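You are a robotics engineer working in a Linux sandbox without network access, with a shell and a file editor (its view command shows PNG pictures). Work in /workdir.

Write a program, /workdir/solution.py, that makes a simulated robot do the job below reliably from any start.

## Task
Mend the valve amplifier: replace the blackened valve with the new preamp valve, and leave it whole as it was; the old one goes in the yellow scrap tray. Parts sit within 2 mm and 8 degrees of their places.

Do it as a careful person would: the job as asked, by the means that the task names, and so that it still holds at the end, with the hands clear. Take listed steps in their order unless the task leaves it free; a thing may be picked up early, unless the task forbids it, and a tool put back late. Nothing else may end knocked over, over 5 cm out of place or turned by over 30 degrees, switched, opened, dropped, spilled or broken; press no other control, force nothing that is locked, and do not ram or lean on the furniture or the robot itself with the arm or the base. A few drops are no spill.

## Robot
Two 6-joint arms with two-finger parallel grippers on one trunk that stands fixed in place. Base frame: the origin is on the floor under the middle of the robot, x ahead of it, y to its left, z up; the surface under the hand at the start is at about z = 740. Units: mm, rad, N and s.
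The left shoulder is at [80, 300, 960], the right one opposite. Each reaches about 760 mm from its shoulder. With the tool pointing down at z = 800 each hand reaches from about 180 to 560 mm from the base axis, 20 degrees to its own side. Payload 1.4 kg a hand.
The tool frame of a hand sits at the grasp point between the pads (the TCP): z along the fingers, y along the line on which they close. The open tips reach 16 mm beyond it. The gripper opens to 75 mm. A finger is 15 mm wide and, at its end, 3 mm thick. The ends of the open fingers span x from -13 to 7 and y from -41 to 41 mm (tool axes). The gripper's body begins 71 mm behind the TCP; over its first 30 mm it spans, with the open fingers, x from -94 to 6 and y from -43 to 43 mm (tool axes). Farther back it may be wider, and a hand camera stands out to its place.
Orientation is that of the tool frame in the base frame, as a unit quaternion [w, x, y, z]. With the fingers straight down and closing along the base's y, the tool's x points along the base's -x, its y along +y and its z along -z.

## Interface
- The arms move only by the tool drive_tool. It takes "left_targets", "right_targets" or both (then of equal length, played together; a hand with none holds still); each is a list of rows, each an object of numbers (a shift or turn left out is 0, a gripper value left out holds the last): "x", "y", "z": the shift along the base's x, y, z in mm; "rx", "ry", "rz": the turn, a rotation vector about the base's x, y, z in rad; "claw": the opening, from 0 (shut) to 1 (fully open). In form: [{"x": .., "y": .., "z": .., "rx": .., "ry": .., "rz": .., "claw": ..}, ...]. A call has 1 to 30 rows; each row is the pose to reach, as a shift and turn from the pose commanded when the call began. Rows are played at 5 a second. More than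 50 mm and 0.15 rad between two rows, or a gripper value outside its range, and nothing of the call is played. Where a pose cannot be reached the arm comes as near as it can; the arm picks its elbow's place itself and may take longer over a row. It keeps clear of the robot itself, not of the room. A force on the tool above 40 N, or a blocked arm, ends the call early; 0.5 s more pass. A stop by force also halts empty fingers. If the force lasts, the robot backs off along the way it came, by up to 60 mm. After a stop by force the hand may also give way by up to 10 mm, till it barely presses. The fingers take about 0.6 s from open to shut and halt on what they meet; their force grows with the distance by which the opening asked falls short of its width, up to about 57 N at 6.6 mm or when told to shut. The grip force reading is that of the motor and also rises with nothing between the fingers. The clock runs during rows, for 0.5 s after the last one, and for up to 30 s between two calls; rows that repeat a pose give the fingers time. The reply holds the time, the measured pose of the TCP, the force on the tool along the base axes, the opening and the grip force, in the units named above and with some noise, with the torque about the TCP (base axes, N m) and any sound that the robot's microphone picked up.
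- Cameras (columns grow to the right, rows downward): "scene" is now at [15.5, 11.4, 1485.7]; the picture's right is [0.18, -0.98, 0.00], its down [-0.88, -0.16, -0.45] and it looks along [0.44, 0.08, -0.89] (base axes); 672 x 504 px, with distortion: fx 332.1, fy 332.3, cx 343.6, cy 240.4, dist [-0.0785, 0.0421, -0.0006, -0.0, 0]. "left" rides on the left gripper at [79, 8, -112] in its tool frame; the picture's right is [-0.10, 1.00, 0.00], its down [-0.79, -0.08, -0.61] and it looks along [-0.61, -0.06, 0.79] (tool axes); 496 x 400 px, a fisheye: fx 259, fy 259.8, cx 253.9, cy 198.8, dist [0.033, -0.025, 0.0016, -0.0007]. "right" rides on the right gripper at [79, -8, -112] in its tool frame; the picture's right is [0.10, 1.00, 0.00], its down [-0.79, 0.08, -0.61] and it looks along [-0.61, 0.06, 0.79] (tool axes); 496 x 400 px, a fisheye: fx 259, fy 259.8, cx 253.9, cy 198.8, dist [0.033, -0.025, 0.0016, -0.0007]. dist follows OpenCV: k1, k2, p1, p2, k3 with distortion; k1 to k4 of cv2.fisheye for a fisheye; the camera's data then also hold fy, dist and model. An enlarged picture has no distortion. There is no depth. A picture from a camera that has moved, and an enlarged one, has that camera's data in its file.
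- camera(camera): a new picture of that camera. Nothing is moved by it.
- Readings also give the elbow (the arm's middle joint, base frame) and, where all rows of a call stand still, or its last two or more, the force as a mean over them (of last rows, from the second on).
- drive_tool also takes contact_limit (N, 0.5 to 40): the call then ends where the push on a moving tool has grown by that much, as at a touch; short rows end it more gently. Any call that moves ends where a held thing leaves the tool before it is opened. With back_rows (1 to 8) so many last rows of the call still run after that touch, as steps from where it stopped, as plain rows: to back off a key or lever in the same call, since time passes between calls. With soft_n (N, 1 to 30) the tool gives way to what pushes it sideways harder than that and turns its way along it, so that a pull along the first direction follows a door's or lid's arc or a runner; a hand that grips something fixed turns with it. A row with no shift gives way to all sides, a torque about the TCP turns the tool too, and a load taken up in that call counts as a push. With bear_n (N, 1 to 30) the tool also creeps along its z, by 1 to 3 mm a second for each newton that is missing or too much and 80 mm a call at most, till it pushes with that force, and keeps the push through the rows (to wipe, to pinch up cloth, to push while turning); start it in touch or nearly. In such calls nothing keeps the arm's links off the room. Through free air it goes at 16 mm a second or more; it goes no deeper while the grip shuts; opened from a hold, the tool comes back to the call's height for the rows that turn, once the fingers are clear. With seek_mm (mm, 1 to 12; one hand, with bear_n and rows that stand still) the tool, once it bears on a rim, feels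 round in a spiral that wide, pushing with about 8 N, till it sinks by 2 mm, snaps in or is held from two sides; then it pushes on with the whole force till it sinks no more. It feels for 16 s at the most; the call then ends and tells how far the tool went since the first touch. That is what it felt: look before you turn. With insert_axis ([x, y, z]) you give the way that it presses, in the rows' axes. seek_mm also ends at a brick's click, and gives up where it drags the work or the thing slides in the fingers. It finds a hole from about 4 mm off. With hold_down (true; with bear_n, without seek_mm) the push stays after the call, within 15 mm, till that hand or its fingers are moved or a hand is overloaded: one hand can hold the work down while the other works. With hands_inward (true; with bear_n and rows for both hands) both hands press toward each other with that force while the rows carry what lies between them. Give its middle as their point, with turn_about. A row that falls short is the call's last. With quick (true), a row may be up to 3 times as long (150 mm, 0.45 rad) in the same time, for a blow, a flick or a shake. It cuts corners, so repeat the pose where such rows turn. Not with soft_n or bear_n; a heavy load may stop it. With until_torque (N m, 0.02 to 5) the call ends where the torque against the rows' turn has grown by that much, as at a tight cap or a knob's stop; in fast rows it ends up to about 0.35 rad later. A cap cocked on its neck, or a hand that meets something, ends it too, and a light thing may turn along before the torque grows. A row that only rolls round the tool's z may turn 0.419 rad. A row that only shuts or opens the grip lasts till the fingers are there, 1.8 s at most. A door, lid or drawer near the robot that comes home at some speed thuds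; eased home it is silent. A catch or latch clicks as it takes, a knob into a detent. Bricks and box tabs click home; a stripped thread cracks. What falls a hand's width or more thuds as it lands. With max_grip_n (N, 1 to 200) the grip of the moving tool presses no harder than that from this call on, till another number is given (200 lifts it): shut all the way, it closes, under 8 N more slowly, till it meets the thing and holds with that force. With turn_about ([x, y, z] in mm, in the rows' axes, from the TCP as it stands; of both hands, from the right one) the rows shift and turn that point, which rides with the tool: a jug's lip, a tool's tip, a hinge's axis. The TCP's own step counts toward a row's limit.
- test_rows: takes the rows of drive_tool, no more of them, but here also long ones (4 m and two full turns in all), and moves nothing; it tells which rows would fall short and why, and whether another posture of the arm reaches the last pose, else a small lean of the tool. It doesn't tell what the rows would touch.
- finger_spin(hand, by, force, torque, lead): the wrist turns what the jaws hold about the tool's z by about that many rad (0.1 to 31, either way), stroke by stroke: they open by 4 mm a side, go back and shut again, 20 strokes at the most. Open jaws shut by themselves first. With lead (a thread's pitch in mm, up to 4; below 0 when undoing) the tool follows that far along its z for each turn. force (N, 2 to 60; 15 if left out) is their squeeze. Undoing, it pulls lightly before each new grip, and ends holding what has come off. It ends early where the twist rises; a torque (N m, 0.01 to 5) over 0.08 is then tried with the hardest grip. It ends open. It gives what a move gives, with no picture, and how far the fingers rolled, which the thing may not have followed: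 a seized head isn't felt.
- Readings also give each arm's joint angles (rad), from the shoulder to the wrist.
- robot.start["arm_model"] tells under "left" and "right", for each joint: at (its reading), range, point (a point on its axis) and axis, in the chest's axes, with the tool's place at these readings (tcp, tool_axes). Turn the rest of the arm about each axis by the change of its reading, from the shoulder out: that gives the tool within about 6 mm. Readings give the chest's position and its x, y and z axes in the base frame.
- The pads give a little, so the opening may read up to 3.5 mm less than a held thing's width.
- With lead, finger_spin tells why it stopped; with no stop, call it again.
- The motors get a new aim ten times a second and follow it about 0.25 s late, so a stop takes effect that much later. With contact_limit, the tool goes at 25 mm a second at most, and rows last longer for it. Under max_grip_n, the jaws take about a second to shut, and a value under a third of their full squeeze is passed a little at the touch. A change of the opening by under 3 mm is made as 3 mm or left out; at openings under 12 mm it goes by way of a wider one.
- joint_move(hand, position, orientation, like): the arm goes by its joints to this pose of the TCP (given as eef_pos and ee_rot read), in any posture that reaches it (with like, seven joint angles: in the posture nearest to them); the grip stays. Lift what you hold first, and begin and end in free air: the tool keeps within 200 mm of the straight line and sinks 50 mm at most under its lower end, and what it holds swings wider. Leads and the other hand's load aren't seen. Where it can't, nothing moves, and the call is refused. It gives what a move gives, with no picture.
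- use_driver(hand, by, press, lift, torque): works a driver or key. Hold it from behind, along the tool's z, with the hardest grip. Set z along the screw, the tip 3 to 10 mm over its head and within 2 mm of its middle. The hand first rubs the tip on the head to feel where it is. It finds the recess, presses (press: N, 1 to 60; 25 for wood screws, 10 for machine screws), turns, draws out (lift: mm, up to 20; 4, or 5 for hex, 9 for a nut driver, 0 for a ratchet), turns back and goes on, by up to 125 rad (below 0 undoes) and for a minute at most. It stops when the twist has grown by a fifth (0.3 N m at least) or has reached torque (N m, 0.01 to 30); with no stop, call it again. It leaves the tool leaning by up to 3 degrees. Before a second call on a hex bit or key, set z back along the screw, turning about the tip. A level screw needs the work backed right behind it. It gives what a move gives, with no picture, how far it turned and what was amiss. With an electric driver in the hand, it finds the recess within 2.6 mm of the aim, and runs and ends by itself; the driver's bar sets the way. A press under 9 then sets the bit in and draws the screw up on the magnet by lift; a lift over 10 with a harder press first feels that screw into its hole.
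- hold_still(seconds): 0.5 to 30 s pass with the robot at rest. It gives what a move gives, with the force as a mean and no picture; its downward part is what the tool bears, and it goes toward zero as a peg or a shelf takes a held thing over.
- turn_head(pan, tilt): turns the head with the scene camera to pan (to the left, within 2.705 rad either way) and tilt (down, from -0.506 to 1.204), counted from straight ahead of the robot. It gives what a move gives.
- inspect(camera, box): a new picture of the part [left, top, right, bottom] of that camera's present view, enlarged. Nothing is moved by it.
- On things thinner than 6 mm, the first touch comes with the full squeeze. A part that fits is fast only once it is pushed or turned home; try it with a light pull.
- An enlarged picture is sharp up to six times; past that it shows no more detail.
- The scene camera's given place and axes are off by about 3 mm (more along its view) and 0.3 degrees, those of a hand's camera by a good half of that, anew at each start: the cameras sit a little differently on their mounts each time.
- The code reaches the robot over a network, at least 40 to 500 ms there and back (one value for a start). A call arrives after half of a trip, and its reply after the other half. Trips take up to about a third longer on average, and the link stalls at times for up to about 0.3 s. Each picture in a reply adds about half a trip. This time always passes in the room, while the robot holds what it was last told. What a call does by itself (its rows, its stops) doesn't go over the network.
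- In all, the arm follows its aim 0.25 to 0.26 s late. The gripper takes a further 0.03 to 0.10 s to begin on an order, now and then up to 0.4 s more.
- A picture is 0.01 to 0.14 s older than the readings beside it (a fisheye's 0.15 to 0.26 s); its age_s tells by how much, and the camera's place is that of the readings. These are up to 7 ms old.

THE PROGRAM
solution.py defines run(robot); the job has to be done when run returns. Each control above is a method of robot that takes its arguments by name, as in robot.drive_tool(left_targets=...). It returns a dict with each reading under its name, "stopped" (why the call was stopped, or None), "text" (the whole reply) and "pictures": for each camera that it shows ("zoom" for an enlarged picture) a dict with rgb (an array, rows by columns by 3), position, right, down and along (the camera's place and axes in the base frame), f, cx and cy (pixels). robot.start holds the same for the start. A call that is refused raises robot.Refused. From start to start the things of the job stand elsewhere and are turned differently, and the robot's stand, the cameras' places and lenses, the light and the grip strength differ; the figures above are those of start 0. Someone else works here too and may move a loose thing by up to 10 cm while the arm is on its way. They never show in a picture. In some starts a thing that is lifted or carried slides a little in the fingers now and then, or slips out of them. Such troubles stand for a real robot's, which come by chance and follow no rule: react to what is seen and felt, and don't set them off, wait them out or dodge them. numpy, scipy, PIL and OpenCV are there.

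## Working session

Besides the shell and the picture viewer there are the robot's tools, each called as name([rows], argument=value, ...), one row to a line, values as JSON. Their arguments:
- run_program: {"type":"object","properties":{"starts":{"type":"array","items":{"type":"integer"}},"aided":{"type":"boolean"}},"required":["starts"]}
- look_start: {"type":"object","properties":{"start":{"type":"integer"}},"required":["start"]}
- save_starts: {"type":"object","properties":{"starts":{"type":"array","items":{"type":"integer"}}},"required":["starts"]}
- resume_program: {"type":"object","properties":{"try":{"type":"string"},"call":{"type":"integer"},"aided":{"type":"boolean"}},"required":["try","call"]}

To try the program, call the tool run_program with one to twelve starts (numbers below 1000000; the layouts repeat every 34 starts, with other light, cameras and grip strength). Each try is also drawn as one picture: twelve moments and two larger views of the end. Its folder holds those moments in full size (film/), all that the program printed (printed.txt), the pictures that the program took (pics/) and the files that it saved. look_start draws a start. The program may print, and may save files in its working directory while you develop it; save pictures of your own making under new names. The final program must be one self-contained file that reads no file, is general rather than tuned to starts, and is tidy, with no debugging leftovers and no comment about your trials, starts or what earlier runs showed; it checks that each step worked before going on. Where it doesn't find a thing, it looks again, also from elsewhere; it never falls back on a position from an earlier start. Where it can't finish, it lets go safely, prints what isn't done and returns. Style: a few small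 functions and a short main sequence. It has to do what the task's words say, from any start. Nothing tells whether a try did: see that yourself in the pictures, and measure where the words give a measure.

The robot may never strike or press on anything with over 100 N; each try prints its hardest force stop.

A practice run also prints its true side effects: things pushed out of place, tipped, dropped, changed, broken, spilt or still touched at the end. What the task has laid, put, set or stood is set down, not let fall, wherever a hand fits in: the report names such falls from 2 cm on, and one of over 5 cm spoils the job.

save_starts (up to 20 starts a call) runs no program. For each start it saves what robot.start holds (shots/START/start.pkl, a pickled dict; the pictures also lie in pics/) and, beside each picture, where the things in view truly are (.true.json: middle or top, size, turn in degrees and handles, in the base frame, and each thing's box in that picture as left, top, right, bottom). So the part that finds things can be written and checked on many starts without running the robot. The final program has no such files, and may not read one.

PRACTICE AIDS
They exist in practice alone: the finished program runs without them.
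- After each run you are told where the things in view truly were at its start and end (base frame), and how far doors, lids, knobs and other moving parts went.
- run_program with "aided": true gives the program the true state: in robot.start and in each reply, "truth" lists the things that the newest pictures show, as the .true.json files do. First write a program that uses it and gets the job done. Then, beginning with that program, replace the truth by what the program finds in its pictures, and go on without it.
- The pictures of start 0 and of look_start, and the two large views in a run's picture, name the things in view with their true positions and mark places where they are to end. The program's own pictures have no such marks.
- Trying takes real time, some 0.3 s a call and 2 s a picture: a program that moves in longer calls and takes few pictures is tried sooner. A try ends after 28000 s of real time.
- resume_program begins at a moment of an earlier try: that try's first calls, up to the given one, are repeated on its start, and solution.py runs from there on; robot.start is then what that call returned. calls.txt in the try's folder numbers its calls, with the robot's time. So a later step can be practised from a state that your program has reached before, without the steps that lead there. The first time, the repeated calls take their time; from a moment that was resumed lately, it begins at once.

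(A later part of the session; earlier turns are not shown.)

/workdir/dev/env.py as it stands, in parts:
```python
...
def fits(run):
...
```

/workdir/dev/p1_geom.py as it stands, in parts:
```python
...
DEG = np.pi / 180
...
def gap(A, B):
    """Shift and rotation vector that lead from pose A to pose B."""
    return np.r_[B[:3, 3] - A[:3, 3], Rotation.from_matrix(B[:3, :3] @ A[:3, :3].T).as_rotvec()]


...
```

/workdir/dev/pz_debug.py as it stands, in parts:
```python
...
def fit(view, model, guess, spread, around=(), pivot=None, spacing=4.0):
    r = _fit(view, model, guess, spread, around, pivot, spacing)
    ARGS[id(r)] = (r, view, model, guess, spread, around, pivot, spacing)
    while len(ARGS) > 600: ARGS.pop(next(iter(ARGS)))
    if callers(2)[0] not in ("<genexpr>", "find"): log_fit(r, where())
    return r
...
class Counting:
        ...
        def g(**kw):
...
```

```bash
cd /workdir && cat dev/pz_debug.py dev/py_drop.py; cat lg.sh resume.sh build.sh; grep -E "Setback|Not done|=====" runs/017_*/printed.txt
```

```text
# ---- development logging
import pickle, sys, time, copy, base64, zlib
np.set_printoptions(precision=1, suppress=True, linewidth=200)
STD = ("t:", "left_", "right_", "chest", "head pan", "left joints allow", "right joints allow")
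NCALL = [0]; LAST = {}
def s6(g): return np.r_[g[:3], g[3:] / DEG]
def p6(T): return np.r_[T[:3, 3], Rotation.from_matrix(T[:3, :3]).as_rotvec() / DEG]
def callers(depth):
    f = sys._getframe(depth); names = []
    while f and f.f_code.co_name not in ("run", "complete"):
        names.append(f.f_code.co_name); f = f.f_back
    return names
def where():
    return "<".join([n for n in callers(3) if n not in ("<genexpr>", "<lambda>", "drive2", "_survey")][:5])
_drive = Arm.drive
def drive(self, step, count=1, rest=1, opening=None, **o):
    before = self.read
    try: _drive(self, step, count, rest, opening, **o)
    finally:
        r = LAST["reply"]
        extra = [l for l in r["text"].split("\n") if not l.startswith(STD + ("stops so far",))]
        print(f"#{NCALL[0]} {r['t']} {self.side[0]} {where()} tool", self.tool[:3, 3], "cmd", s6(step), "short", s6(step - gap(before, self.read)), "F", np.array(r[self.side + "_force"]), "w", self.width, r[self.side + "_grip_force"], *extra, *(["STOPPED", r["stopped"]] if r["stopped"] else []))
Arm.drive = drive
_fit, _best, _find = fit, best, find
NF = [0]; ARGS = {}
def log_fit(r, w):
    if id(r) not in ARGS: return
    _, view, model, guess, spread, around, pivot, spacing = ARGS[id(r)]
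    NF[0] += 1
    print(f"   fit{NF[0]} {w} pose", p6(r.pose), "d", s6(gap(guess, r.pose)), f"share {r.share:.2f} n {r.count}")
    if not hasattr(view, "tag"):
        view.tag = NF[0]
        cv2.imwrite(f"view{view.tag}.png", np.clip(view.rgb[..., ::-1] * 0.75, 0, 255).astype(np.uint8))
    d = {k: v for k, v in view.__dict__.items() if k not in ("rgb",)}
    with open("fits.pkl", "ab") as f:
        pickle.dump((NF[0], w, d, [tuple(s) for s in model], guess, spread, pivot, [tuple(s) for s in around], spacing, tuple(r)), f)
def fit(view, model, guess, spread, around=(), pivot=None, spacing=4.0):
    r = _fit(view, model, guess, spread, around, pivot, spacing)
    ARGS[id(r)] = (r, view, model, guess, spread, around, pivot, spacing)
    while len(ARGS) > 600: ARGS.pop(next(iter(ARGS)))
    if callers(2)[0] not in ("<genexpr>", "find"): log_fit(r, where())
    return r
def best(fits):
    r = _best(fits); c = callers(2)
    if c[0] != "find" or c[2] != "<genexpr>": log_fit(r, "best<" + where())
    return r
def find(*a, **k): return _find(*a, **k)
class Counting:
    def __init__(s, robot): s.r = robot; s.start = robot.start; s.Refused = robot.Refused
    def __getattr__(s, k):
        f = getattr(s.r, k)
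        def g(**kw):
            NCALL[0] += 1
            r = LAST["reply"] = f(**kw)
            if "truth" in r and r.get("pictures"):
                now = {t['name']: f"{t['name'].replace('valve','').split()[0]} {[int(v) for v in t['centre']]} {t['yaw']+90:.0f} {t['tilt']}" for t in r["truth"] if "centre" in t}
                new = [v for n, v in now.items() if SEEN.get(n) != v]; SEEN.update(now)
                if new: print("      truth", "; ".join(new))
            if k != "drive_tool" and "heard" in r["text"]: print("      HEARD", [l for l in r["text"].split("\n") if "heard" in l])
            return r
        return g
SEEN = {}
def dump(bench):
    def enc(v):
        if isinstance(v, Part): return ("Part", v.name)
        if isinstance(v, View): return ("View", dict(v.__dict__, rgb=cv2.imencode(".jpg", np.clip(v.rgb * .75, 0, 255).astype(np.uint8))[1] if v is bench.before else None))
        if isinstance(v, set): return {enc(x) for x in v}
        if isinstance(v, dict): return {enc(k): enc(x) for k, x in v.items()}
        return v
    return base64.b64encode(zlib.compress(pickle.dumps([enc({k: v for k, v in o.__dict__.items() if k not in ("robot", "left", "right")}) for o in (bench, bench.left, bench.right)]))).decode()
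def undump(robot, text):
    def dec(v):
        if isinstance(v, tuple) and len(v) == 2 and isinstance(v[0], str):
            if v[0] == "Part": return next(p for p in globals().values() if isinstance(p, Part) and p.name == v[1])
            if v[0] == "View":
                w = View.__new__(View); w.__dict__.update(v[1]); w.__dict__.pop("tag", None)
                if w.rgb is not None: w.rgb = cv2.imdecode(w.rgb, 1).astype(np.float32) / .75
                return w
        if isinstance(v, set): return {dec(x) for x in v}
        if isinstance(v, dict): return {dec(k): dec(x) for k, x in v.items()}
        return v
    objs = [Bench.__new__(Bench), Arm.__new__(Arm), Arm.__new__(Arm)]
    for o, d in zip(objs, pickle.loads(zlib.decompress(base64.b64decode(text)))):
        o.__dict__.update(dec(d)); o.robot = robot
    objs[0].left, objs[0].right = objs[1:]
    objs[1].places = objs[2].places = objs[0].places
    return objs[0]
RESUME = None; STEP = [-1]
_complete, _survey = complete, survey
def complete(bench, *a):
    STEP[0] += 1
    print("=====", f"step{STEP[0]}", "after call", NCALL[0], f"cpu {time.process_time():.0f}")
    return _complete(bench, *a)
def survey(bench):
    print(f"--- survey step{STEP[0]} after call {NCALL[0]}")
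    with open("states.txt", "a") as o: o.write(f"{STEP[0]} {NCALL[0]} {dump(bench)}\n")
    _survey(bench)
_run = run
def run(robot):
    global JOB, Bench
    robot = Counting(robot)
    if RESUME:
        STEP[0], NCALL[0] = RESUME[0] - 1, RESUME[1]
        bench = undump(robot, RESUME[2]); Bench = lambda robot: bench
        JOB = JOB[RESUME[0]:]
        if "EXPERIMENT" in globals(): return EXPERIMENT(bench)
    _run(robot)
    print("t", LAST["reply"].get("t"), f"cpu {time.process_time():.0f}")
    print(' ' * 3000)
# ---- practice only: let a part fall on its way, to rehearse the recovery
DROP_CHOICES = [("shield can", 1), ("shield can", 2), ("blackened valve", 1), ("new valve", 1), ("new valve", 1)]
DROP = {}
_drive2 = Arm.drive
def drive2(self, step, count=1, rest=1, opening=None, **o):
    if not DROP:
        rng = np.random.default_rng(int(self.robot.start["pictures"]["scene"]["rgb"][::7, ::7].astype(int).sum()) + DROP_SEED)
        name, nth = DROP_CHOICES[rng.integers(len(DROP_CHOICES))]
        span = {"shield can": 330, "blackened valve": 600, "new valve": 300, "cage": 430}[name]
        DROP.update(name=name, nth=nth, at=rng.uniform(40, span), way=0, was=False, done=False)
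        print("DROP PLAN", DROP)
    mine = bool(self.part and self.part.name == DROP["name"])
    if mine and not DROP["was"]: DROP["nth"] -= 1; DROP["way"] = 0
    DROP["was"] = mine
    length = np.linalg.norm(step[:3])
    if mine and DROP["nth"] == 0 and not DROP["done"]:
        if DROP["way"] + length > DROP["at"]:
            DROP["done"] = True
            share = (DROP["at"] - DROP["way"]) / length
            _drive2(self, step * share, max(1, int(np.ceil(count * share))), 1)
            print("DROPPING", DROP["name"], "at", self.load[:3, 3])
            rows = [dict(claw=min(1, (self.width + 14) / 75))] * 4
            r = self.robot.drive_tool(**{self.side + "_targets": rows}); print([l for l in r["text"].split("\n") if "heard" in l])
            rows = [dict(claw=0.0, z=0.0)] * 3
            self.robot.drive_tool(**{self.side + "_targets": rows})
            return _drive2(self, step * 0, 1, 1)
        DROP["way"] += length
    return _drive2(self, step, count, rest, opening, **o)
Arm.drive = drive2
DROP_SEED = 0
#!/bin/bash
# lg.sh run from-step to-step : compact log
f=/workdir/runs/$(ls /workdir/runs | grep "^$1" | head -n 1)/printed.txt
awk -v a="===== step$2" -v b="===== step$3" 'index($0,a)==1{p=1} (length(b)>10 && index($0,b)==1){p=0} p' $f | sed -E 's/ stops so far.*//; s/^(#[0-9]+) [0-9.]+ /\1 /; s/\[ +/[/g; s/ +/ /g; s/(cmd \[[^ ]+ [^ ]+ [^ ]+) [^]]*\]/\1]/; s/(short \[[^ ]+ [^ ]+ [^ ]+) [^]]*\]/\1]/; s/ pose / /; s/ tool / /'
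#!/bin/bash
# resume.sh run-prefix call [extra parts]
cd /workdir; read n c s <<< "$(grep -E "^[0-9] $2 " runs/$(ls runs | grep "^$1" | head -n 1)/states.txt | tail -n 1)"
echo "RESUME = ($n, $c, '$s')" > dev/t_tmp.py; shift; shift; ./build.sh pz_debug.py t_tmp.py $@; echo step $n call $c
#!/bin/bash
cd /workdir/dev; cat p1_geom.py p2_vis.py p3_models.py p4_arm.py p5_job.py $@ > ../solution.py; python3 -m py_compile ../solution.py && rm -rf ../__pycache__
runs/017_start12/printed.txt:===== step0 after call 0 cpu 0
runs/017_start12/printed.txt:===== step1 after call 47 cpu 9
runs/017_start12/printed.txt:Setback: the left arm was stopped: stopped in row 9 (left hand): the held thing left the tool; the commanded pose is now the measured one.
runs/017_start12/printed.txt:Setback: the shield can slipped out of the left hand.
runs/017_start12/printed.txt:Setback: the shield can is not to be seen where it was looked for.
runs/017_start12/printed.txt:Setback: the shield can is not to be seen where it was looked for.
runs/017_start12/printed.txt:Setback: the shield can is not to be seen where it was looked for.
runs/017_start12/printed.txt:Setback: the shield can is not to be seen where it was looked for.
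runs/017_start12/printed.txt:Not done: take the shield can off; put the blackened valve in the scrap tray; press the new valve into its socket; press the shield can back on; put the cage back on.
runs/017_start19/printed.txt:===== step0 after call 0 cpu 0
runs/017_start19/printed.txt:===== step1 after call 49 cpu 9
runs/017_start19/printed.txt:===== step2 after call 88 cpu 15
runs/017_start19/printed.txt:Setback: the right hand's camera does not make out the amplifier.
runs/017_start19/printed.txt:Setback: the right hand's camera does not make out the amplifier.
runs/017_start19/printed.txt:Setback: the right hand's camera does not make out the amplifier.
runs/017_start19/printed.txt:Setback: the right hand's camera does not make out the amplifier.
runs/017_start19/printed.txt:Setback: the right hand's camera does not make out the amplifier.
runs/017_start19/printed.txt:Setback: the right hand's camera does not make out the amplifier.
runs/017_start19/printed.txt:Not done: put the blackened valve in the scrap tray; press the new valve into its socket; press the shield can back on; put the cage back on.
runs/017_start2/printed.txt:===== step0 after call 0 cpu 0
runs/017_start2/printed.txt:===== step1 after call 45 cpu 9
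runs/017_start2/printed.txt:===== step2 after call 84 cpu 15
runs/017_start2/printed.txt:===== step3 after call 123 cpu 21
runs/017_start2/printed.txt:===== step4 after call 170 cpu 25
runs/017_start2/printed.txt:===== step5 after call 231 cpu 31
runs/017_start36/printed.txt:===== step0 after call 0 cpu 0
runs/017_start36/printed.txt:===== step1 after call 52 cpu 9
runs/017_start36/printed.txt:===== step2 after call 92 cpu 15
runs/017_start36/printed.txt:===== step3 after call 128 cpu 26
runs/017_start36/printed.txt:===== step4 after call 177 cpu 30
runs/017_start36/printed.txt:===== step5 after call 239 cpu 36
```

```bash
cd /workdir && ./lg.sh 017_start12 1 | cut -c1-230
```

```text
===== step1 after call 47 cpu 9
--- survey step1 after call 47
 fit14 survey<survey [380.8 30.5 803.5 0. 0. 0.2] d [-0.1 0.1 0. 0. 0. 0. ] share 0.82 n 411
#51 l move<travel<fetch [380.5 96.8 952. ] cmd [110.3 -320.7 -0.5] short [-0. 3.6 -2.] F [-3.2 2.2 -1.5] w 57.6 0.0
#52 l move<travel<fetch [379.1 104.3 900.3] cmd [-0. 3.6 -52.5] short [1.4 -3.9 -0.8] F [0.4 0.4 1.3] w 57.6 0.0
 fit15 anchor<see<fetch [381.9 27.3 799.5 -0. 0.8 0.6] d [1.1 -3.2 -4.1 -0. 0.8 0.4] share 0.83 n 353
#54 l move<settle<fetch [380.9 101.1 864.9] cmd [3.4 -7.1 -39.8] short [-0.4 -0.7 -0.3] F [0.1 0.4 1.4] w 57.6 0.0
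 fit16 anchor<see<fetch [377.8 28.6 803.3 0.1 0.3 -0.1] d [-2.9 -1.9 -0.2 0.1 0.3 -0.3] share 0.81 n 341
#56 l move<settle<fetch [380.2 100.7 838.5] cmd [-2.6 -2.7 -25.5] short [0.3 -0.3 1.] F [-2.4 1.4 1.4] w 57.6 0.1
#57 l set_opening<fetch [380.6 101.4 838.5] cmd [0. 0. 0.] short [-0.4 -0.7 0.] F [-1.8 2.8 0.3] w 40.3 29.0 heard: pop
#58 l move<fetch [381.4 101.4 843.6] cmd [0. 0. 8.] short [-0.8 0. 2.9] F [0.5 0.6 -3.7] w 40.3 28.9
#59 l move<fetch [382.1 100.9 854.3] cmd [-0.8 0. 10.9] short [-1.5 0.5 0.2] F [3. -1.6 -2.4] w 40.3 28.0
#60 l move<fetch [379.6 100.9 867.5] cmd [-1.5 0.5 14.2] short [1. 0.5 1.] F [-0.2 -0.4 -2. ] w 40.3 28.8
#61 l move<rise<carry<put_aside [379.8 100.6 919.1] cmd [0. 0. 50.3] short [-0.2 0.3 -1.3] F [0.4 0.2 -2.7] w 40.3 28.4
 truth shield [375, 98, 914] -3 0
 fit17 anchor<see_load<carry<put_aside [380.7 31.3 804.5 -0.1 0. 0.2] d [-0.1 0.8 1. -0.1 0. -0.1] share 0.81 n 289
 fit18 see_load<carry<put_aside [379.2 97.6 883.3 -0. -0.6 -0. ] d [-0.7 -0.8 0. 0.2 -0.2 -0. ] share 0.51 n 133
 fit19 best<see_load<carry<put_aside [379.2 97.6 883.3 -0. -0.5 0.6] d [-0.8 -2.1 13. -0.3 -0.1 -0. ] share 0.51 n 132
#63 l move<travel<carry<put_aside [268.5 139.9 919.2] cmd [-112.4 40.2 -0.6] short [-1.1 -0.2 -1.5] F [2.3 -0.7 0.2] w 40.3 28.6
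 truth shield [265, 139, 915] -71 0
 fit20 anchor<see_load<carry<put_aside [379.9 29.5 804.7 -0.5 -0.4 -0.3] d [-0.8 -0.9 1.1 -0.5 -0.4 -0.5] share 0.73 n 246
 fit21 see_load<carry<put_aside [267.8 137.4 885.1 0.2 0.4 -68.1] d [0.9 -2.1 0.3 -0.3 -0.1 0.1] share 0.59 n 124
 fit22 best<see_load<carry<put_aside [267.9 137.1 885. 0.1 0.3 -67.6] d [-3. 3.6 0.8 8.9 3. -0. ] share 0.61 n 125
#65 l move<settle<carry<put_aside [263.6 142.7 847.4] cmd [-2.6 2.7 -73.6] short [3. -1.1 -1.3] F [-1.8 0.6 1.2] w 25.8 0.1 stopped in row 9 (left hand): the held thing left the tool; the commanded is now the measured one STOPPED 
Setback: the left arm was stopped: stopped in row 9 (left hand): the held thing left the tool; the commanded is now the measured one.
#66 l move<rise<carry<put_aside [264.4 142.1 917.2] cmd [-0. 0. 70.2] short [-0.8 0.6 0.4] F [0.6 0.1 -2.3] w 0.0 12.6
Setback: the shield can slipped out of the left hand.
--- survey step1 after call 66
#67 l move<rise<travel<park<survey [263.6 142.4 949.4] cmd [0. 0. 32.8] short [0.8 -0.3 0.6] F [0.4 1.2 -2.1] w 0.0 12.5
#68 l move<travel<park<survey<survey [268.5 419.2 949.6] cmd [6.4 277.6 0.6] short [1.5 0.8 0.4] F [-2.3 -2. -1.7] w 0.0 12.5
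 truth shield [245, 180, 760] -75 90
 fit23 best<find<find<survey<survey [381.5 30.1 803.1 0. 0. 0.3] d [-8.5 25.1 1.1 0. 0. -17.7] share 0.81 n 362
 fit24 survey<survey [380.6 29.5 803.1 0. 0. 0.2] d [-0.9 -0.5 0. 0. 0. -0.1] share 0.80 n 403
 fit25 best<look_for<locate [257.7 148.7 757.8 -80.1 61.6 80.1] d [4.5 0.8 -4.5 0. 0. 14.7] share 0.58 n 100
#73 l move<travel<fetch [248. 186.4 949.8] cmd [-20.9 -232.3 0.4] short [-0.4 0.5 0.2] F [-1.5 1.6 -1.1] w 57.6 0.0
#74 l move<travel<fetch [246.2 188.3 840.8] cmd [-0.4 0.5 -112.] short [1.4 -1.4 -3.] F [0.4 0.4 1.9] w 57.6 0.1
 fit26 anchor<see<fetch [382.9 31.8 798.3 0.4 0.7 0.9] d [2.3 2.3 -4.9 0.4 0.7 0.7] share 0.56 n 118
 fit27 see<fetch [255.4 143.6 755.2 -78.7 63. 78.6] d [-2.3 -5.1 -2.6 -0.2 0.1 -2.1] share 0.32 n 47
Setback: the shield can is not to be seen where it was looked for.
--- survey step1 after call 75
#76 l move<rise<travel<park<survey [247.3 186.6 947. ] cmd [0. 0. 106.9] short [-2.1 1.3 3.] F [0.5 1.2 -2.3] w 57.6 0.1
#77 l move<travel<park<survey<survey [267.3 422.9 950.4] cmd [22.7 233.4 3.] short [2.7 -2.9 -0.4] F [-2.4 -1.1 -0.8] w 57.6 0.0
 fit28 best<find<find<survey<survey [381.2 31.2 803.8 0. 0. 0.3] d [-8.8 21.2 1.8 0. 0. -17.7] share 0.83 n 368
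 fit29 survey<survey [380.7 30.5 803.5 0. 0. 0.2] d [-0.4 -0.7 -0.3 0. 0. -0. ] share 0.82 n 410
 fit30 best<look_for<locate [257.9 149.5 758.9 -80.2 61.5 80.2] d [-6.5 -2.9 -3.7 0. 0. -15.2] share 0.56 n 100
#82 l move<travel<fetch [250. 185.5 950.5] cmd [-19.7 -235.2 -0.4] short [-2.4 2.2 -0.5] F [-3.2 1.8 -1.5] w 57.6 0.0
#83 l move<travel<fetch [246.2 188. 827.5] cmd [-2.4 2.2 -125.6] short [1.4 -0.3 -2.6] F [-0.1 -0.5 1.2] w 57.6 0.0
 fit31 anchor<see<fetch [380.2 30. 803.4 -0.2 0.1 0.2] d [-0.6 -0.5 -0.1 -0.2 0.1 -0. ] share 0.56 n 102
 fit32 see<fetch [255.8 143.8 755.2 -78.8 62.6 79. ] d [-2.1 -5.7 -3.8 0. 0.1 -1.9] share 0.38 n 50
Setback: the shield can is not to be seen where it was looked for.
--- survey step1 after call 84
#85 l move<rise<travel<park<survey [248.1 188.1 946.1] cmd [0. 0. 122.1] short [-1.4 0.2 3.9] F [0.6 0.1 -1.6] w 57.6 0.0
#86 l move<travel<park<survey<survey [267.9 421.4 950.5] cmd [21.9 231.9 3.9] short [2.1 -1.4 -0.5] F [-2.2 -1.4 -1.1] w 57.6 0.1
 fit33 best<find<find<survey<survey [381.2 32.3 804.1 0. 0. 0.2] d [-8.8 22.3 2.1 0. 0. -17.8] share 0.82 n 365
 fit34 survey<survey [380.8 31.4 803.9 0. 0. 0.2] d [-0.4 -0.9 -0.2 0. 0. -0. ] share 0.82 n 408
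 fit35 best<look_for<locate [258. 150.2 759.4 -80.2 61.5 80.2] d [-6.4 -2.1 -3.7 0. -0. -15.2] share 0.53 n 94
 fit36 best<locate [258. 150.2 759.4 -80.2 61.5 80.2] d [-6.4 -2.1 -3.7 0. -0. -15.2] share 0.53 n 94
#91 l move<travel<fetch [249.8 184.9 951.2] cmd [-20.2 -233. -0.5] short [-2.1 3.5 -1.2] F [-1.9 2.8 -2.1] w 57.6 0.0
#92 l move<travel<fetch [245.8 191.1 832.7] cmd [-2.1 3.5 -118.9] short [1.9 -2.7 -0.4] F [-1.4 2.7 0.4] w 57.6 0.0
 fit37 anchor<see<fetch [380.6 30.1 803.6 0.2 0. 0.2] d [-0.2 -1.3 -0.3 0.2 0. 0. ] share 0.54 n 99
 fit38 see<fetch [255.1 147.6 758.7 -78.6 62.9 78.5] d [-2.9 -2.7 -0.7 -0.1 0.1 -2.2] share 0.33 n 42
Setback: the shield can is not to be seen where it was looked for.
--- survey step1 after call 93
#94 l move<rise<travel<park<survey [247.7 192.4 947.9] cmd [0. 0. 117.6] short [-1.7 0.2 2.1] F [0. -0.3 -1.7] w 57.6 0.0
#95 l move<travel<park<survey<survey [267.7 421.8 950.9] cmd [22.3 227.6 2.1] short [2.3 -1.8 -0.9] F [-1.3 -1.1 -1.2] w 57.6 0.1
 fit39 best<find<find<survey<survey [381.2 30.3 803.6 0. 0. 0.2] d [-3.8 -14.7 1.6 0. 0. 12.2] share 0.80 n 363
 fit40 survey<survey [380.6 29.6 803.2 0. 0. 0.2] d [-0.6 -0.7 -0.4 0. 0. -0. ] share 0.79 n 400
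 fit41 best<look_for<locate [257.6 148.7 758.4 -80.2 61.5 80.2] d [9.4 0.7 -4. -0. -0. 14.8] share 0.52 n 95
 fit42 best<look_for<locate [105.1 470. 741.7 0. 0. -69.8] d [-1.8 4.7 0.5 0. 0. 0. ] share 0.00 n 5
 fit43 best<look_for<locate [504.6 -390.2 762.5 -72.7 67. 72.7] d [8.7 8.4 0.1 -0. -0. 4.4] share 0.02 n 12
 fit44 best<locate [257.6 148.7 758.4 -80.2 61.5 80.2] d [9.4 0.7 -4. -0. -0. 14.8] share 0.52 n 95
#102 l move<travel<fetch [249.3 184.9 952.2] cmd [-20.4 -234.9 -0.9] short [-2. 2. -2.2] F [-2.5 1.4 -1.8] w 57.6 0.0
#103 l move<travel<fetch [246.4 187.5 838.7] cmd [-2. 2. -113.8] short [0.9 -0.6 -0.3] F [-0.6 0.4 0.7] w 57.6 0.1
 fit45 anchor<see<fetch [381.4 31. 804. -0.3 -0.3 0.3] d [0.8 1.4 0.8 -0.3 -0.3 0. ] share 0.53 n 108
 fit46 see<fetch [254.4 147.2 760.2 -79.1 62.9 78.7] d [-3.2 -1.5 1.8 -0.4 0. -1.9] share 0.46 n 55
Setback: the shield can is not to be seen where it was looked for.
#105 l move<rise<travel<park<stand_down [247.8 184.4 948. ] cmd [0. 0. 110.7] short [-1.9 1.5 2.] F [0. 1.5 -1.3] w 57.6 0.0
#106 l move<travel<park<stand_down [266.3 419.4 949.3] cmd [22.2 235.6 2.] short [3.7 0.6 0.7] F [-2.6 -1.1 -1.2] w 57.6 0.2
Not done: take the shield can off; put the blackened valve in the scrap tray; press the new valve into its socket; press the shield can back on; put the cage back on.
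t 195.5 cpu 37
 
```

```bash
cd /workdir && ./lg.sh 017_start19 2 | cut -c1-230; cat dev/show.py dev/env.py
```

```text
===== step2 after call 88 cpu 15
--- survey step2 after call 88
 fit28 survey<survey [422.4 85.6 809.8 0. 0. 0.2] d [0. 0. -0. 0. 0. 0.] share 0.78 n 402
 fit29 best<find<find<find_tray<is_in_tray [534.8 -212.1 748.2 0. 0. 30.8] d [11.7 2.1 0.4 0. 0. -29.3] share 0.96 n 117
#92 r move<travel<fetch [405.4 68.2 952.5] cmd [135.5 485.4 -1.3] short [-2.9 -2.6 -2.5] F [0.8 -1. 0.9] w 43.9 0.0
 fit30 anchor<see<fetch [421.1 61.3 808.1 -4.5 4. 3.1] d [-1.4 -24.3 -1.7 -4.5 4. 3. ] share 0.17 n 79
Setback: the right hand's camera does not make out the amplifier.
--- survey step2 after call 93
#94 r move<travel<park<survey<survey [270.1 -426.4 948.4] cmd [-135.4 -488.2 -2.5] short [-0.1 6.4 1.6] F [-1.7 2.3 -2.1] w 43.9 0.2
 fit31 best<find<find<survey<survey [422.9 85.9 808.5 0. 0. 0.1] d [-2.1 -9.1 6.5 0. 0. 6.1] share 0.79 n 325
 fit32 survey<survey [421.6 84.8 809.8 0. 0. 0.2] d [-1.3 -1.1 1.3 0. 0. 0.1] share 0.83 n 418
 fit33 best<find<find<find_tray<is_in_tray [534.6 -213.2 747. 0. 0. 31. ] d [2.3 11.9 -0.8 0. 0. -29.2] share 0.96 n 117
#98 r move<travel<fetch [400.2 71.1 951.9] cmd [131.6 491.1 1.6] short [1.5 -6.4 -1.9] F [-2.9 -5.4 -2.5] w 43.9 0.0
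 fit34 anchor<see<fetch [420.4 61. 808.5 -4.1 3.8 3.4] d [-1.2 -23.8 -1.3 -4.1 3.8 3.3] share 0.20 n 95
Setback: the right hand's camera does not make out the amplifier.
--- survey step2 after call 99
#100 r move<travel<park<survey<survey [271.1 -424.2 949.1] cmd [-130.2 -491.1 -1.9] short [-1.1 4.2 0.9] F [-2. 1. -1.6] w 43.9 0.1
 fit35 best<find<find<survey<survey [425. 87.2 808.6 0. 0. 0.1] d [10. 2.2 6.6 0. 0. 12.1] share 0.79 n 327
 fit36 survey<survey [423.4 86.3 809.8 0. 0. 0.2] d [-1.6 -0.9 1.3 0. 0. 0.1] share 0.79 n 406
 fit37 best<find<find<find_tray<is_in_tray [536.5 -211.7 747.6 0. 0. 30.9] d [7.4 1.8 -0.3 0. 0. -29.2] share 0.96 n 117
#104 r move<travel<fetch [402.5 69.3 950.7] cmd [132.4 490.5 0.9] short [1. -3. -0.7] F [-3.1 -5.2 -1.3] w 43.9 0.1
 fit38 anchor<see<fetch [421.3 60.8 807.4 -4.1 3.6 3.6] d [-2.1 -25.5 -2.4 -4.1 3.5 3.4] share 0.21 n 93
Setback: the right hand's camera does not make out the amplifier.
--- survey step2 after call 105
#106 r move<travel<park<survey<survey [269.5 -422.8 947.7] cmd [-132.5 -489.3 -0.7] short [0.5 2.8 2.3] F [-1.7 1. -1.6] w 43.9 0.1
 fit39 best<find<find<survey<survey [423.7 86.6 808.6 0. 0. 0.2] d [8.7 -3.4 6.6 0. 0. -11.8] share 0.79 n 333
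 fit40 survey<survey [422.5 85.7 809.6 0. 0. 0.2] d [-1.2 -0.9 1.1 0. 0. -0.1] share 0.79 n 402
 fit41 best<find<find<find_tray<is_in_tray [535.8 -212.4 746.7 0. 0. 30.9] d [-7.4 1.7 -0.9 0. 0. -19.3] share 0.96 n 117
#110 r move<travel<fetch [402.2 67.4 950.8] cmd [133.1 488.4 2.3] short [0.4 -1.8 -0.8] F [-3.2 -4.4 -1.6] w 43.9 0.1
 fit42 anchor<see<fetch [420.9 60.6 807.4 -4.1 3.5 3.7] d [-1.6 -25.1 -2.3 -4.1 3.5 3.5] share 0.20 n 94
Setback: the right hand's camera does not make out the amplifier.
--- survey step2 after call 111
#112 r move<travel<park<survey<survey [270.9 -422.6 949.7] cmd [-132.2 -487.4 -0.8] short [-0.9 2.6 0.3] F [-1.6 2.4 -1.9] w 43.9 0.0
 fit43 best<find<find<survey<survey [422.6 85.9 808.8 0. 0. 0.2] d [12.6 -4.1 6.8 0. 0. -11.8] share 0.79 n 326
 fit44 survey<survey [421.6 84.8 809.7 0. 0. 0.1] d [-1. -1. 0.9 0. 0. -0. ] share 0.82 n 415
 fit45 best<find<find<find_tray<is_in_tray [534. -212.8 747.6 0. 0. 30.2] d [6.8 7.2 -0.1 0. 0. 30.1] share 0.98 n 118
#116 r move<travel<fetch [399.7 69.4 950.4] cmd [130.7 487.4 0.3] short [1.9 -4.6 -0.4] F [-3.3 -4.4 -1.3] w 43.9 0.0
 fit46 anchor<see<fetch [421.2 60.9 807.6 -4.3 3.7 3.5] d [-0.4 -23.9 -2.1 -4.3 3.7 3.3] share 0.20 n 94
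Setback: the right hand's camera does not make out the amplifier.
--- survey step2 after call 117
#118 r move<travel<park<survey<survey [272.3 -424.7 951. ] cmd [-129.7 -489.4 -0.4] short [-2.3 4.7 -1.] F [-1.8 2.4 -1.8] w 43.9 0.0
 fit47 best<find<find<survey<survey [425. 87.2 808.5 0. 0. 0.1] d [10. -2.8 6.5 0. 0. -11.9] share 0.80 n 331
 fit48 survey<survey [423.4 86.4 809.8 0. 0. 0.2] d [-1.6 -0.8 1.3 0. 0. 0. ] share 0.80 n 409
 fit49 best<find<find<find_tray<is_in_tray [536.4 -211.7 747.6 0. 0. 30.8] d [7.3 1.8 -0.2 0. 0. -29.3] share 0.96 n 117
#122 r move<travel<fetch [405.6 69.5 948.4] cmd [131.2 491. -1.] short [-2.1 -3.2 1.6] F [-2. -3.6 -0.9] w 43.9 0.1
 fit50 anchor<see<fetch [417.6 63.7 811.7 -4.7 6. 2.2] d [-5.9 -22.7 1.9 -4.7 6. 2.1] share 0.17 n 78
Setback: the right hand's camera does not make out the amplifier.
#124 r move<travel<park<stand_down [268.1 -423.1 948.8] cmd [-135.6 -489.5 1.6] short [1.9 3.1 1.2] F [-1.9 2.1 -1.5] w 43.9 0.1
Not done: put the blackened valve in the scrap tray; press the new valve into its socket; press the shield can back on; put the cage back on.
t 224.9 cpu 37
 
exec(open('/workdir/dev/env.py').read())
# show.py run cols w n...
run=[d for d in os.listdir('/workdir/runs') if d.startswith(sys.argv[1])][0];F=fits(run);ns=[int(a) for a in sys.argv[4:]]
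crop=int(os.environ.get('CROP',0)) or None
sheet([draw(F[n]['view'],F[n]['model'],F[n]['fit'].pose,2,F[n]['around'],F[n]['spacing'],crop) for n in ns],int(sys.argv[2]),int(sys.argv[3]),labels=ns)
for f in ('p1_geom','p2_vis','p3_models','tools','bundle'): exec(open(f'/workdir/dev/{f}.py').read())
def fits(run):
    out={}
    with open(f'/workdir/runs/{run}/fits.pkl','rb') as f:
        while True:
            try: n,w,d,model,guess,spread,pivot,around,spacing,r=pickle.load(f)
            except EOFError: return out
            v=View.__new__(View);v.__dict__.update(d)
            v.rgb=cv2.imread(f'/workdir/runs/{run}/view{v.tag}.png')[...,::-1].astype(np.float32)/.75
            out[n]=dict(where=w,view=v,model=[Solid(*s) for s in model],guess=guess,spread=spread,pivot=pivot,around=[] if isinstance(around,str) else [Solid(*s) for s in around],spacing=spacing,fit=Fit(*r))
```

```bash
cd /workdir && python3 dev/show.py 017_start19 2 750 30 34 && cp pics/a.png pics/b.png && CROP=60 python3 dev/show.py 017_start12 2 700 25 27 32 46; grep -h "anchor<see<fetch" runs/017_start2/printed.txt runs/017_start36/printed.txt | cut -c1-200
```

```text
   fit3 anchor<see<fetch pose [471.   29.4 797.4   0.9   1.7  -0.4] d [-4.3 -1.   0.5  0.9  1.7 -0.6] share 0.73 n 182
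   fit4 anchor<see<fetch pose [477.7  32.1 798.2  -0.2  -0.5   0.7] d [ 2.4  1.7  1.3 -0.2 -0.5  0.5] share 0.71 n 112
   fit5 anchor<see<fetch pose [476.1  30.  797.1  -0.1  -0.    0.3] d [ 0.8 -0.5  0.2 -0.1 -0.   0.1] share 0.78 n 138
   fit15 anchor<see<fetch pose [477.3  31.8 795.2  -0.1   0.2   0.5] d [ 2.2  1.5 -1.9 -0.1  0.2  0.3] share 0.82 n 355
   fit16 anchor<see<fetch pose [475.2  31.9 797.8   0.    0.1   0.4] d [0.1 1.6 0.7 0.  0.1 0.2] share 0.82 n 351
   fit30 anchor<see<fetch pose [480.1  10.6 789.5  -5.3   2.    3.7] d [  5.  -19.7  -7.6  -5.3   2.    3.5] share 0.69 n 269
   fit31 anchor<see<fetch pose [480.   28.1 797.2  -1.   -0.7  -1.3] d [ 4.9 -2.3  0.  -1.  -0.7 -1.5] share 0.65 n 122
   fit32 anchor<see<fetch pose [474.3  31.8 798.1   0.    0.2   0.4] d [-0.8  1.4  1.   0.   0.2  0.2] share 0.70 n 166
   fit42 anchor<see<fetch pose [479.4  27.3 794.8   0.2  -0.4   0.5] d [ 4.3 -3.1 -2.3  0.2 -0.4  0.3] share 0.71 n 189
   fit44 anchor<see<fetch pose [475.7  29.5 797.1   0.2  -0.4   0.4] d [ 0.6 -0.9 -0.   0.2 -0.4  0.2] share 0.59 n 156
   fit58 anchor<see<fetch pose [471.6  28.3 796.3  -0.1   0.3  -0.1] d [-3.5 -2.  -0.8 -0.1  0.3 -0.3] share 0.72 n 292
   fit60 anchor<see<fetch pose [473.1  28.9 796.8   0.1   0.2   0. ] d [-2.  -1.5 -0.3  0.1  0.2 -0.2] share 0.60 n 222
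   fit74 anchor<see<fetch pose [475.7  23.9 797.2  -1.1  -0.1   0.1] d [ 0.6 -6.4  0.1 -1.1 -0.1 -0.1] share 0.13 n 28
   fit76 anchor<see<fetch pose [472.1  27.  800.2  -0.8  -0.4   0.5] d [-3.1 -3.3  3.1 -0.8 -0.4  0.3] share 0.87 n 30
   fit3 anchor<see<fetch pose [469.7  32.5 795.8   1.1   1.7  -0.2] d [-9.6  2.  -9.8  1.1  1.7  0. ] share 0.74 n 191
   fit4 anchor<see<fetch pose [483.5  33.2 806.8   0.   -0.6   0.6] d [ 4.2  2.8  1.2  0.  -0.6  0.8] share 0.71 n 109
   fit5 anchor<see<fetch pose [478.9  29.9 806.5  -0.3   0.2  -0.3] d [-0.4 -0.6  0.9 -0.3  0.2 -0.1] share 0.82 n 147
   fit15 anchor<see<fetch pose [480.4  30.2 805.2  -0.3  -0.   -0.1] d [ 1.8 -0.4 -1.8 -0.3 -0.   0.2] share 0.88 n 377
   fit16 anchor<see<fetch pose [478.4  30.5 807.1   0.    0.1  -0.1] d [-0.3 -0.   0.2  0.   0.1  0.1] share 0.84 n 358
   fit30 anchor<see<fetch pose [477.7  12.4 793.4  -5.1   1.8   3.6] d [ -1.  -18.1 -13.5  -5.1   1.8   3.8] share 0.69 n 251
   fit31 anchor<see<fetch pose [481.6  31.2 807.8  -0.8  -1.   -1.5] d [ 2.9  0.7  0.8 -0.8 -1.  -1.3] share 0.68 n 124
   fit32 anchor<see<fetch pose [477.6  30.5 807.1  -0.2   0.3   0. ] d [-1.1 -0.   0.1 -0.2  0.3  0.3] share 0.70 n 159
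   fit45 anchor<see<fetch pose [480.7  27.5 804.    0.2  -0.3  -0. ] d [ 2.  -3.  -2.9  0.2 -0.3  0.2] share 0.71 n 183
   fit47 anchor<see<fetch pose [477.9  29.5 807.3   0.   -0.2  -0.1] d [-0.7 -1.   0.3  0.  -0.2  0.1] share 0.52 n 145
   fit61 anchor<see<fetch pose [475.9  27.5 805.6  -0.   -0.   -0.7] d [-2.7 -3.  -1.4 -0.  -0.  -0.5] share 0.71 n 290
   fit63 anchor<see<fetch pose [475.9  28.8 806.2   0.1   0.   -0.4] d [-2.7 -1.8 -0.7  0.1  0.  -0.2] share 0.55 n 200
   fit77 anchor<see<fetch pose [478.1  25.5 806.7  -1.    0.1  -0.1] d [-0.5 -5.1 -0.3 -1.   0.1  0.1] share 0.14 n 29
   fit79 anchor<see<fetch pose [476.7  29.6 809.8  -0.6  -0.5   0.6] d [-2.  -0.9  2.9 -0.6 -0.5  0.8] share 0.84 n 29
```

View /workdir/pics/b.png

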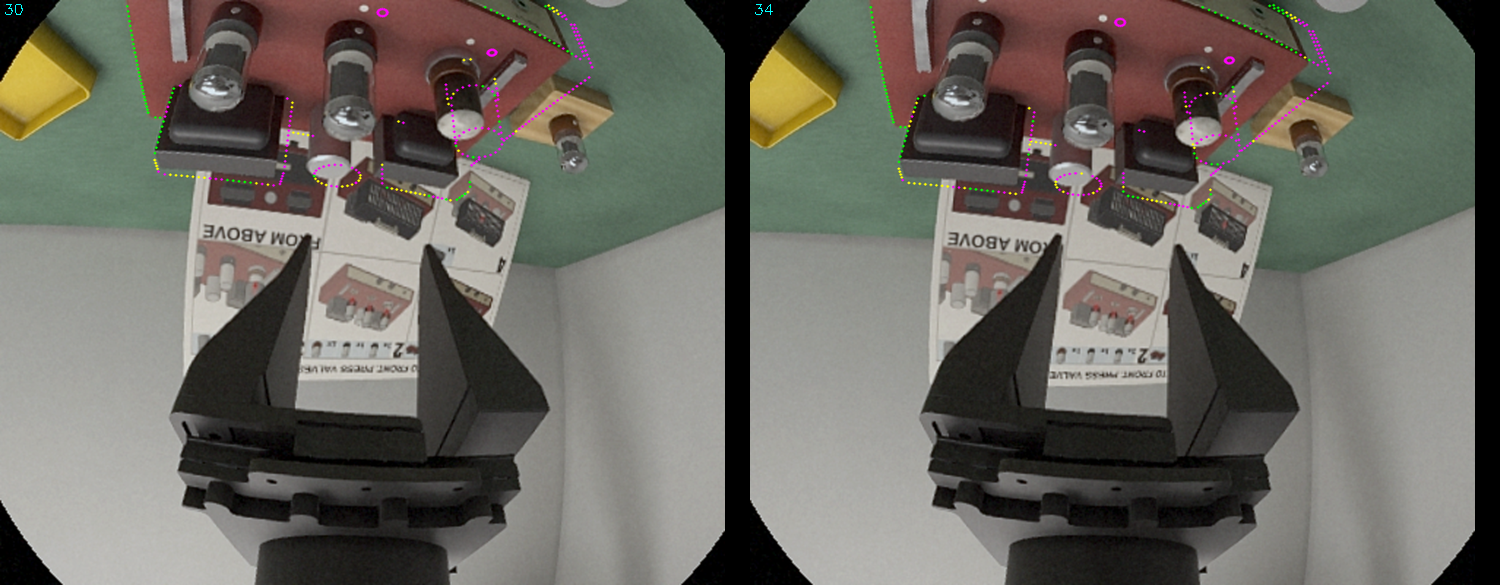

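View /workdir/pics/a.png

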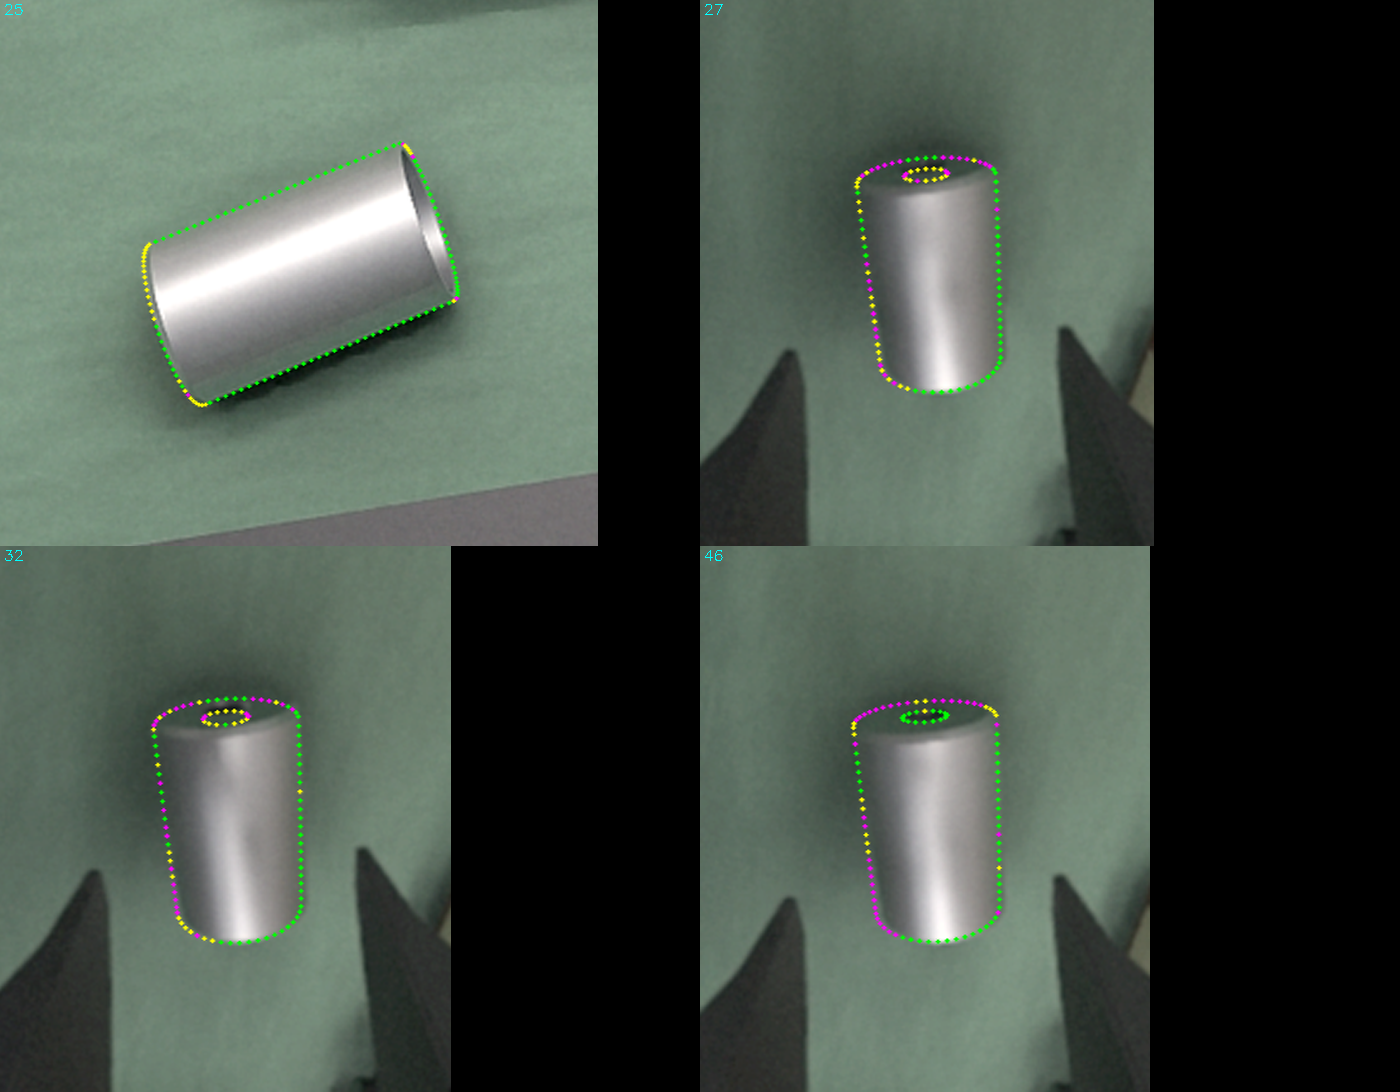

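```bash
cd /workdir && ls runs | tail -n 40; cat dev/t16.py; cat dev/tools.py | head -n 60; nproc
```

```text
014_start0
014_start1
014_start10
014_start11
014_start12
014_start13
014_start3
014_start4
014_start5
014_start7
014_start8
014_start9
015_start12
015_start14
015_start15
015_start16
015_start17
015_start18
015_start19
015_start2
015_start34
015_start35
015_start36
015_start6
016_start0
016_start1
016_start10
016_start11
016_start13
016_start14
016_start16
016_start17
016_start4
016_start5
016_start7
016_start8
017_start12
017_start19
017_start2
017_start36
# offline check of survey/look_for/see_load pieces on logged pictures
exec(open('/workdir/dev/env.py').read())
for f in ('p4_arm','p5_job'): exec(open(f'/workdir/dev/{f}.py').read())
import time
def scenes(run): return sorted(glob.glob(f'/workdir/runs/{run}/pics/*_scene.png'))
cases={'016_start0':CAN_PART,'016_start5':CAN_PART,'016_start7':CAN_PART,'015_start2':CAN_PART,'016_start1':OLD_VALVE,'016_start10':NEW_VALVE,'016_start11':NEW_VALVE,'016_start13':NEW_VALVE,'016_start14':NEW_VALVE,'016_start16':OLD_VALVE,'016_start8':CAGE_PART,'015_start12':CAGE_PART,'015_start19':CAGE_PART,'016_start13 ':OLD_VALVE,'016_start14 ':OLD_VALVE,'016_start11 ':OLD_VALVE,'016_start10 ':CAN_PART}
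at={'016_start0':(312,142),'016_start5':(303,189),'016_start7':(310,120),'015_start2':(363,110),'016_start1':(408,-196),'016_start10':(465,240),'016_start11':(505,260),'016_start13':(420,300),'016_start14':(449,169),'016_start16':(378,146),'016_start8':(260,-40),'015_start12':(270,-60),'015_start19':(330,10),'016_start13 ':(440,-197),'016_start14 ':(486,-257),'016_start11 ':(568,-212),'016_start10 ':(310,140)}
_lf=look_for;LOG=[]
def look_for(*a):
    r=_lf(*a);LOG.append(r);return r
ims=[]
for run,part in cases.items():
    s=scenes(run.strip());b=Bench.__new__(Bench);b.before,b.wide=View(load(s[-2])),View(load(s[-1]))
    z=View(load(sorted(glob.glob(f'/workdir/runs/{run.strip()}/pics/*_zoom.png'))[-1]),b.wide.gain);b.close_up=lambda *a:z
    t=time.time();models=CHASSIS+CAGE,CHASSIS+DECK
    rough=best(find(b.wide,m,shift(430,30,802),220,range(-30,31,6)) for m in models)
    fine=best(fit(z,m,rough.pose,(3,3,3,0,0,1)) for m in models);b.amp=fine.pose
    old=[f for f in fits(run.strip()).values() if f['where']=='find_amplifier'][0]['fit'].pose
    t1=time.time();b.fitted=set();b.places={part:shift(*at[run],850)};LOG.clear()
    try: T=locate(b,part)
    except Trouble as e: print(e);T=np.eye(4)
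    print(run,part.name,'amp %.2f %.2f'%(rough.share,fine.share),gap(old,b.amp)[:3],'%.1fs %.1fs'%(t1-t,time.time()-t1),apply(T,(0,0,part.height/2)),T[:3,2],['%.2f/%d'%(r.share,r.count) for r in LOG])
import json,pickle,sys,os,glob
from PIL import Image
np.set_printoptions(precision=2,suppress=True,linewidth=170)
def load(path):
    if not path.startswith('/'): path='/workdir/runs/'+path
    d=json.load(open(path.replace('.png','.json')));d['rgb']=np.array(Image.open(path).convert('RGB'));return d
def draw(view,model,T,k=2,around=(),spacing=4.,crop=None,im=None):
    if im is None: im=cv2.resize((255*np.clip(view.rgb/255,0,1)**.75).astype(np.uint8),None,fx=k,fy=k,interpolation=cv2.INTER_CUBIC)
    e=visible_edges(view,model,T,around,spacing)
    if len(e.points):
        f,w=nearest_edges(view,e,2)
        for p,a,b in zip(e.pixels,f,w):
            cv2.circle(im,tuple(np.rint(((p+.5)*k-.5)*16).astype(int)),int(8*k+4),(0,255,0) if b>.2 and abs(a)<1.2 else (255,255,0) if b>.2 else (255,0,255),-1,cv2.LINE_AA,4)
    if crop:
        lo=np.maximum(e.pixels.min(0)-crop,0)*k;hi=(e.pixels.max(0)+crop)*k;im=im[int(lo[1]):int(hi[1]),int(lo[0]):int(hi[0])]
    return im
def sheet(ims,cols,w,out='/workdir/pics/a.png',asp=.78,labels=None):
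    h=int(w*asp);W=Image.new('RGB',(cols*w,-(-len(ims)//cols)*h))
    for i,im in enumerate(ims):
        im=Image.fromarray(im);k=min(w/im.width,h/im.height);im=np.array(im.resize((int(im.width*k),int(im.height*k)),Image.LANCZOS))
        if labels: cv2.putText(im,str(labels[i]),(3,14),0,.5,(0,255,255))
        W.paste(Image.fromarray(im),((i%cols)*w,(i//cols)*h))
    W.save(out)
def show6(g): return np.r_[g[:3],g[3:]/DEG]
2
```

```bash
cd /workdir && cat > dev/t20.py <<'EOF'
exec(open('/workdir/dev/env.py').read())
np.set_printoptions(precision=1,suppress=True,linewidth=200)
import time
def s6(g): return np.r_[g[:3], g[3:] / DEG]
F=fits([d for d in os.listdir('/workdir/runs') if d.startswith('017_start19')][0])
for n in (30,34,38,42,46,50):
    f=F[n]
    for k in (1,1.5,2,2.5):
        t=time.time()
        r=fit(f['view'],f['model'],f['guess'],np.array(f['spread'])*k,f['around'],f['pivot'],f['spacing'])
        print(n,k,s6(gap(f['guess'],r.pose)),round(r.share,2),r.count,round(time.time()-t,2))
    r=fit(f['view'],f['model'],f['fit'].pose,np.array(f['spread']),f['around'],f['pivot'],f['spacing'])
    print(n,'again',s6(gap(f['guess'],r.pose)),round(r.share,2),r.count)
EOF
python3 dev/t20.py
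```

```text
30 1 [ -1.3 -24.4  -1.8  -4.5   4.    3. ] 0.17 79 0.09
30 1.5 [  9.2 -31.  -16.1  -5.2   2.2   4.1] 0.78 265 0.09
30 2 [  9.2 -31.  -16.1  -5.2   2.2   4.1] 0.78 265 0.1
30 2.5 [ 15.8 -31.6 -16.7  -4.5   2.4   4.1] 0.18 111 0.1
30 again [  9.2 -31.  -16.1  -5.2   2.2   4.1] 0.78 266
34 1 [ -1.4 -23.6  -1.   -4.1   3.9   3.2] 0.19 93 0.09
34 1.5 [  9.5 -30.3 -16.3  -5.3   2.4   4.2] 0.79 274 0.09
34 2 [  9.5 -30.3 -16.3  -5.3   2.4   4.2] 0.79 274 0.09
34 2.5 [  9.5 -30.3 -16.3  -5.3   2.4   4.2] 0.79 276 0.1
34 again [  9.5 -30.3 -16.3  -5.3   2.4   4.2] 0.79 277
38 1 [ -1.6 -26.   -2.9  -4.    3.3   3.6] 0.21 96 0.09
38 1.5 [  7.8 -31.6 -16.5  -5.3   2.3   4.3] 0.79 275 0.09
38 2 [  7.8 -31.6 -16.5  -5.3   2.3   4.3] 0.79 275 0.1
38 2.5 [  7.8 -31.6 -16.5  -5.3   2.3   4.3] 0.79 275 0.1
38 again [  7.8 -31.6 -16.5  -5.3   2.3   4.3] 0.79 275
42 1 [ -1.4 -25.2  -2.4  -4.1   3.4   3.6] 0.21 98 0.09
42 1.5 [  8.2 -31.1 -16.6  -5.3   2.4   4.3] 0.77 272 0.09
42 2 [  8.2 -31.1 -16.6  -5.3   2.4   4.3] 0.77 272 0.1
42 2.5 [  8.2 -31.1 -16.6  -5.3   2.4   4.3] 0.77 272 0.1
42 again [  8.2 -31.1 -16.6  -5.3   2.4   4.3] 0.77 272
46 1 [ -0.6 -23.6  -1.9  -4.4   3.8   3.2] 0.2 92 0.09
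46 1.5 [  9.9 -30.1 -16.3  -5.3   2.3   4.3] 0.77 279 0.09
46 2 [  9.9 -30.2 -16.3  -5.3   2.3   4.3] 0.78 279 0.09
46 2.5 [  9.9 -30.2 -16.3  -5.3   2.3   4.3] 0.78 280 0.1
46 again [  9.9 -30.2 -16.3  -5.3   2.3   4.3] 0.78 279
50 1 [ -5.6 -23.    1.4  -4.7   5.8   2.2] 0.19 79 0.08
50 1.5 [  8.1 -31.6 -16.3  -5.2   2.3   4.3] 0.79 272 0.08
50 2 [  8.1 -31.6 -16.3  -5.2   2.3   4.3] 0.79 272 0.09
50 2.5 [  8.1 -31.6 -16.3  -5.2   2.3   4.3] 0.79 272 0.09
50 again [  8.1 -31.6 -16.2  -5.2   2.4   4.3] 0.79 271
```

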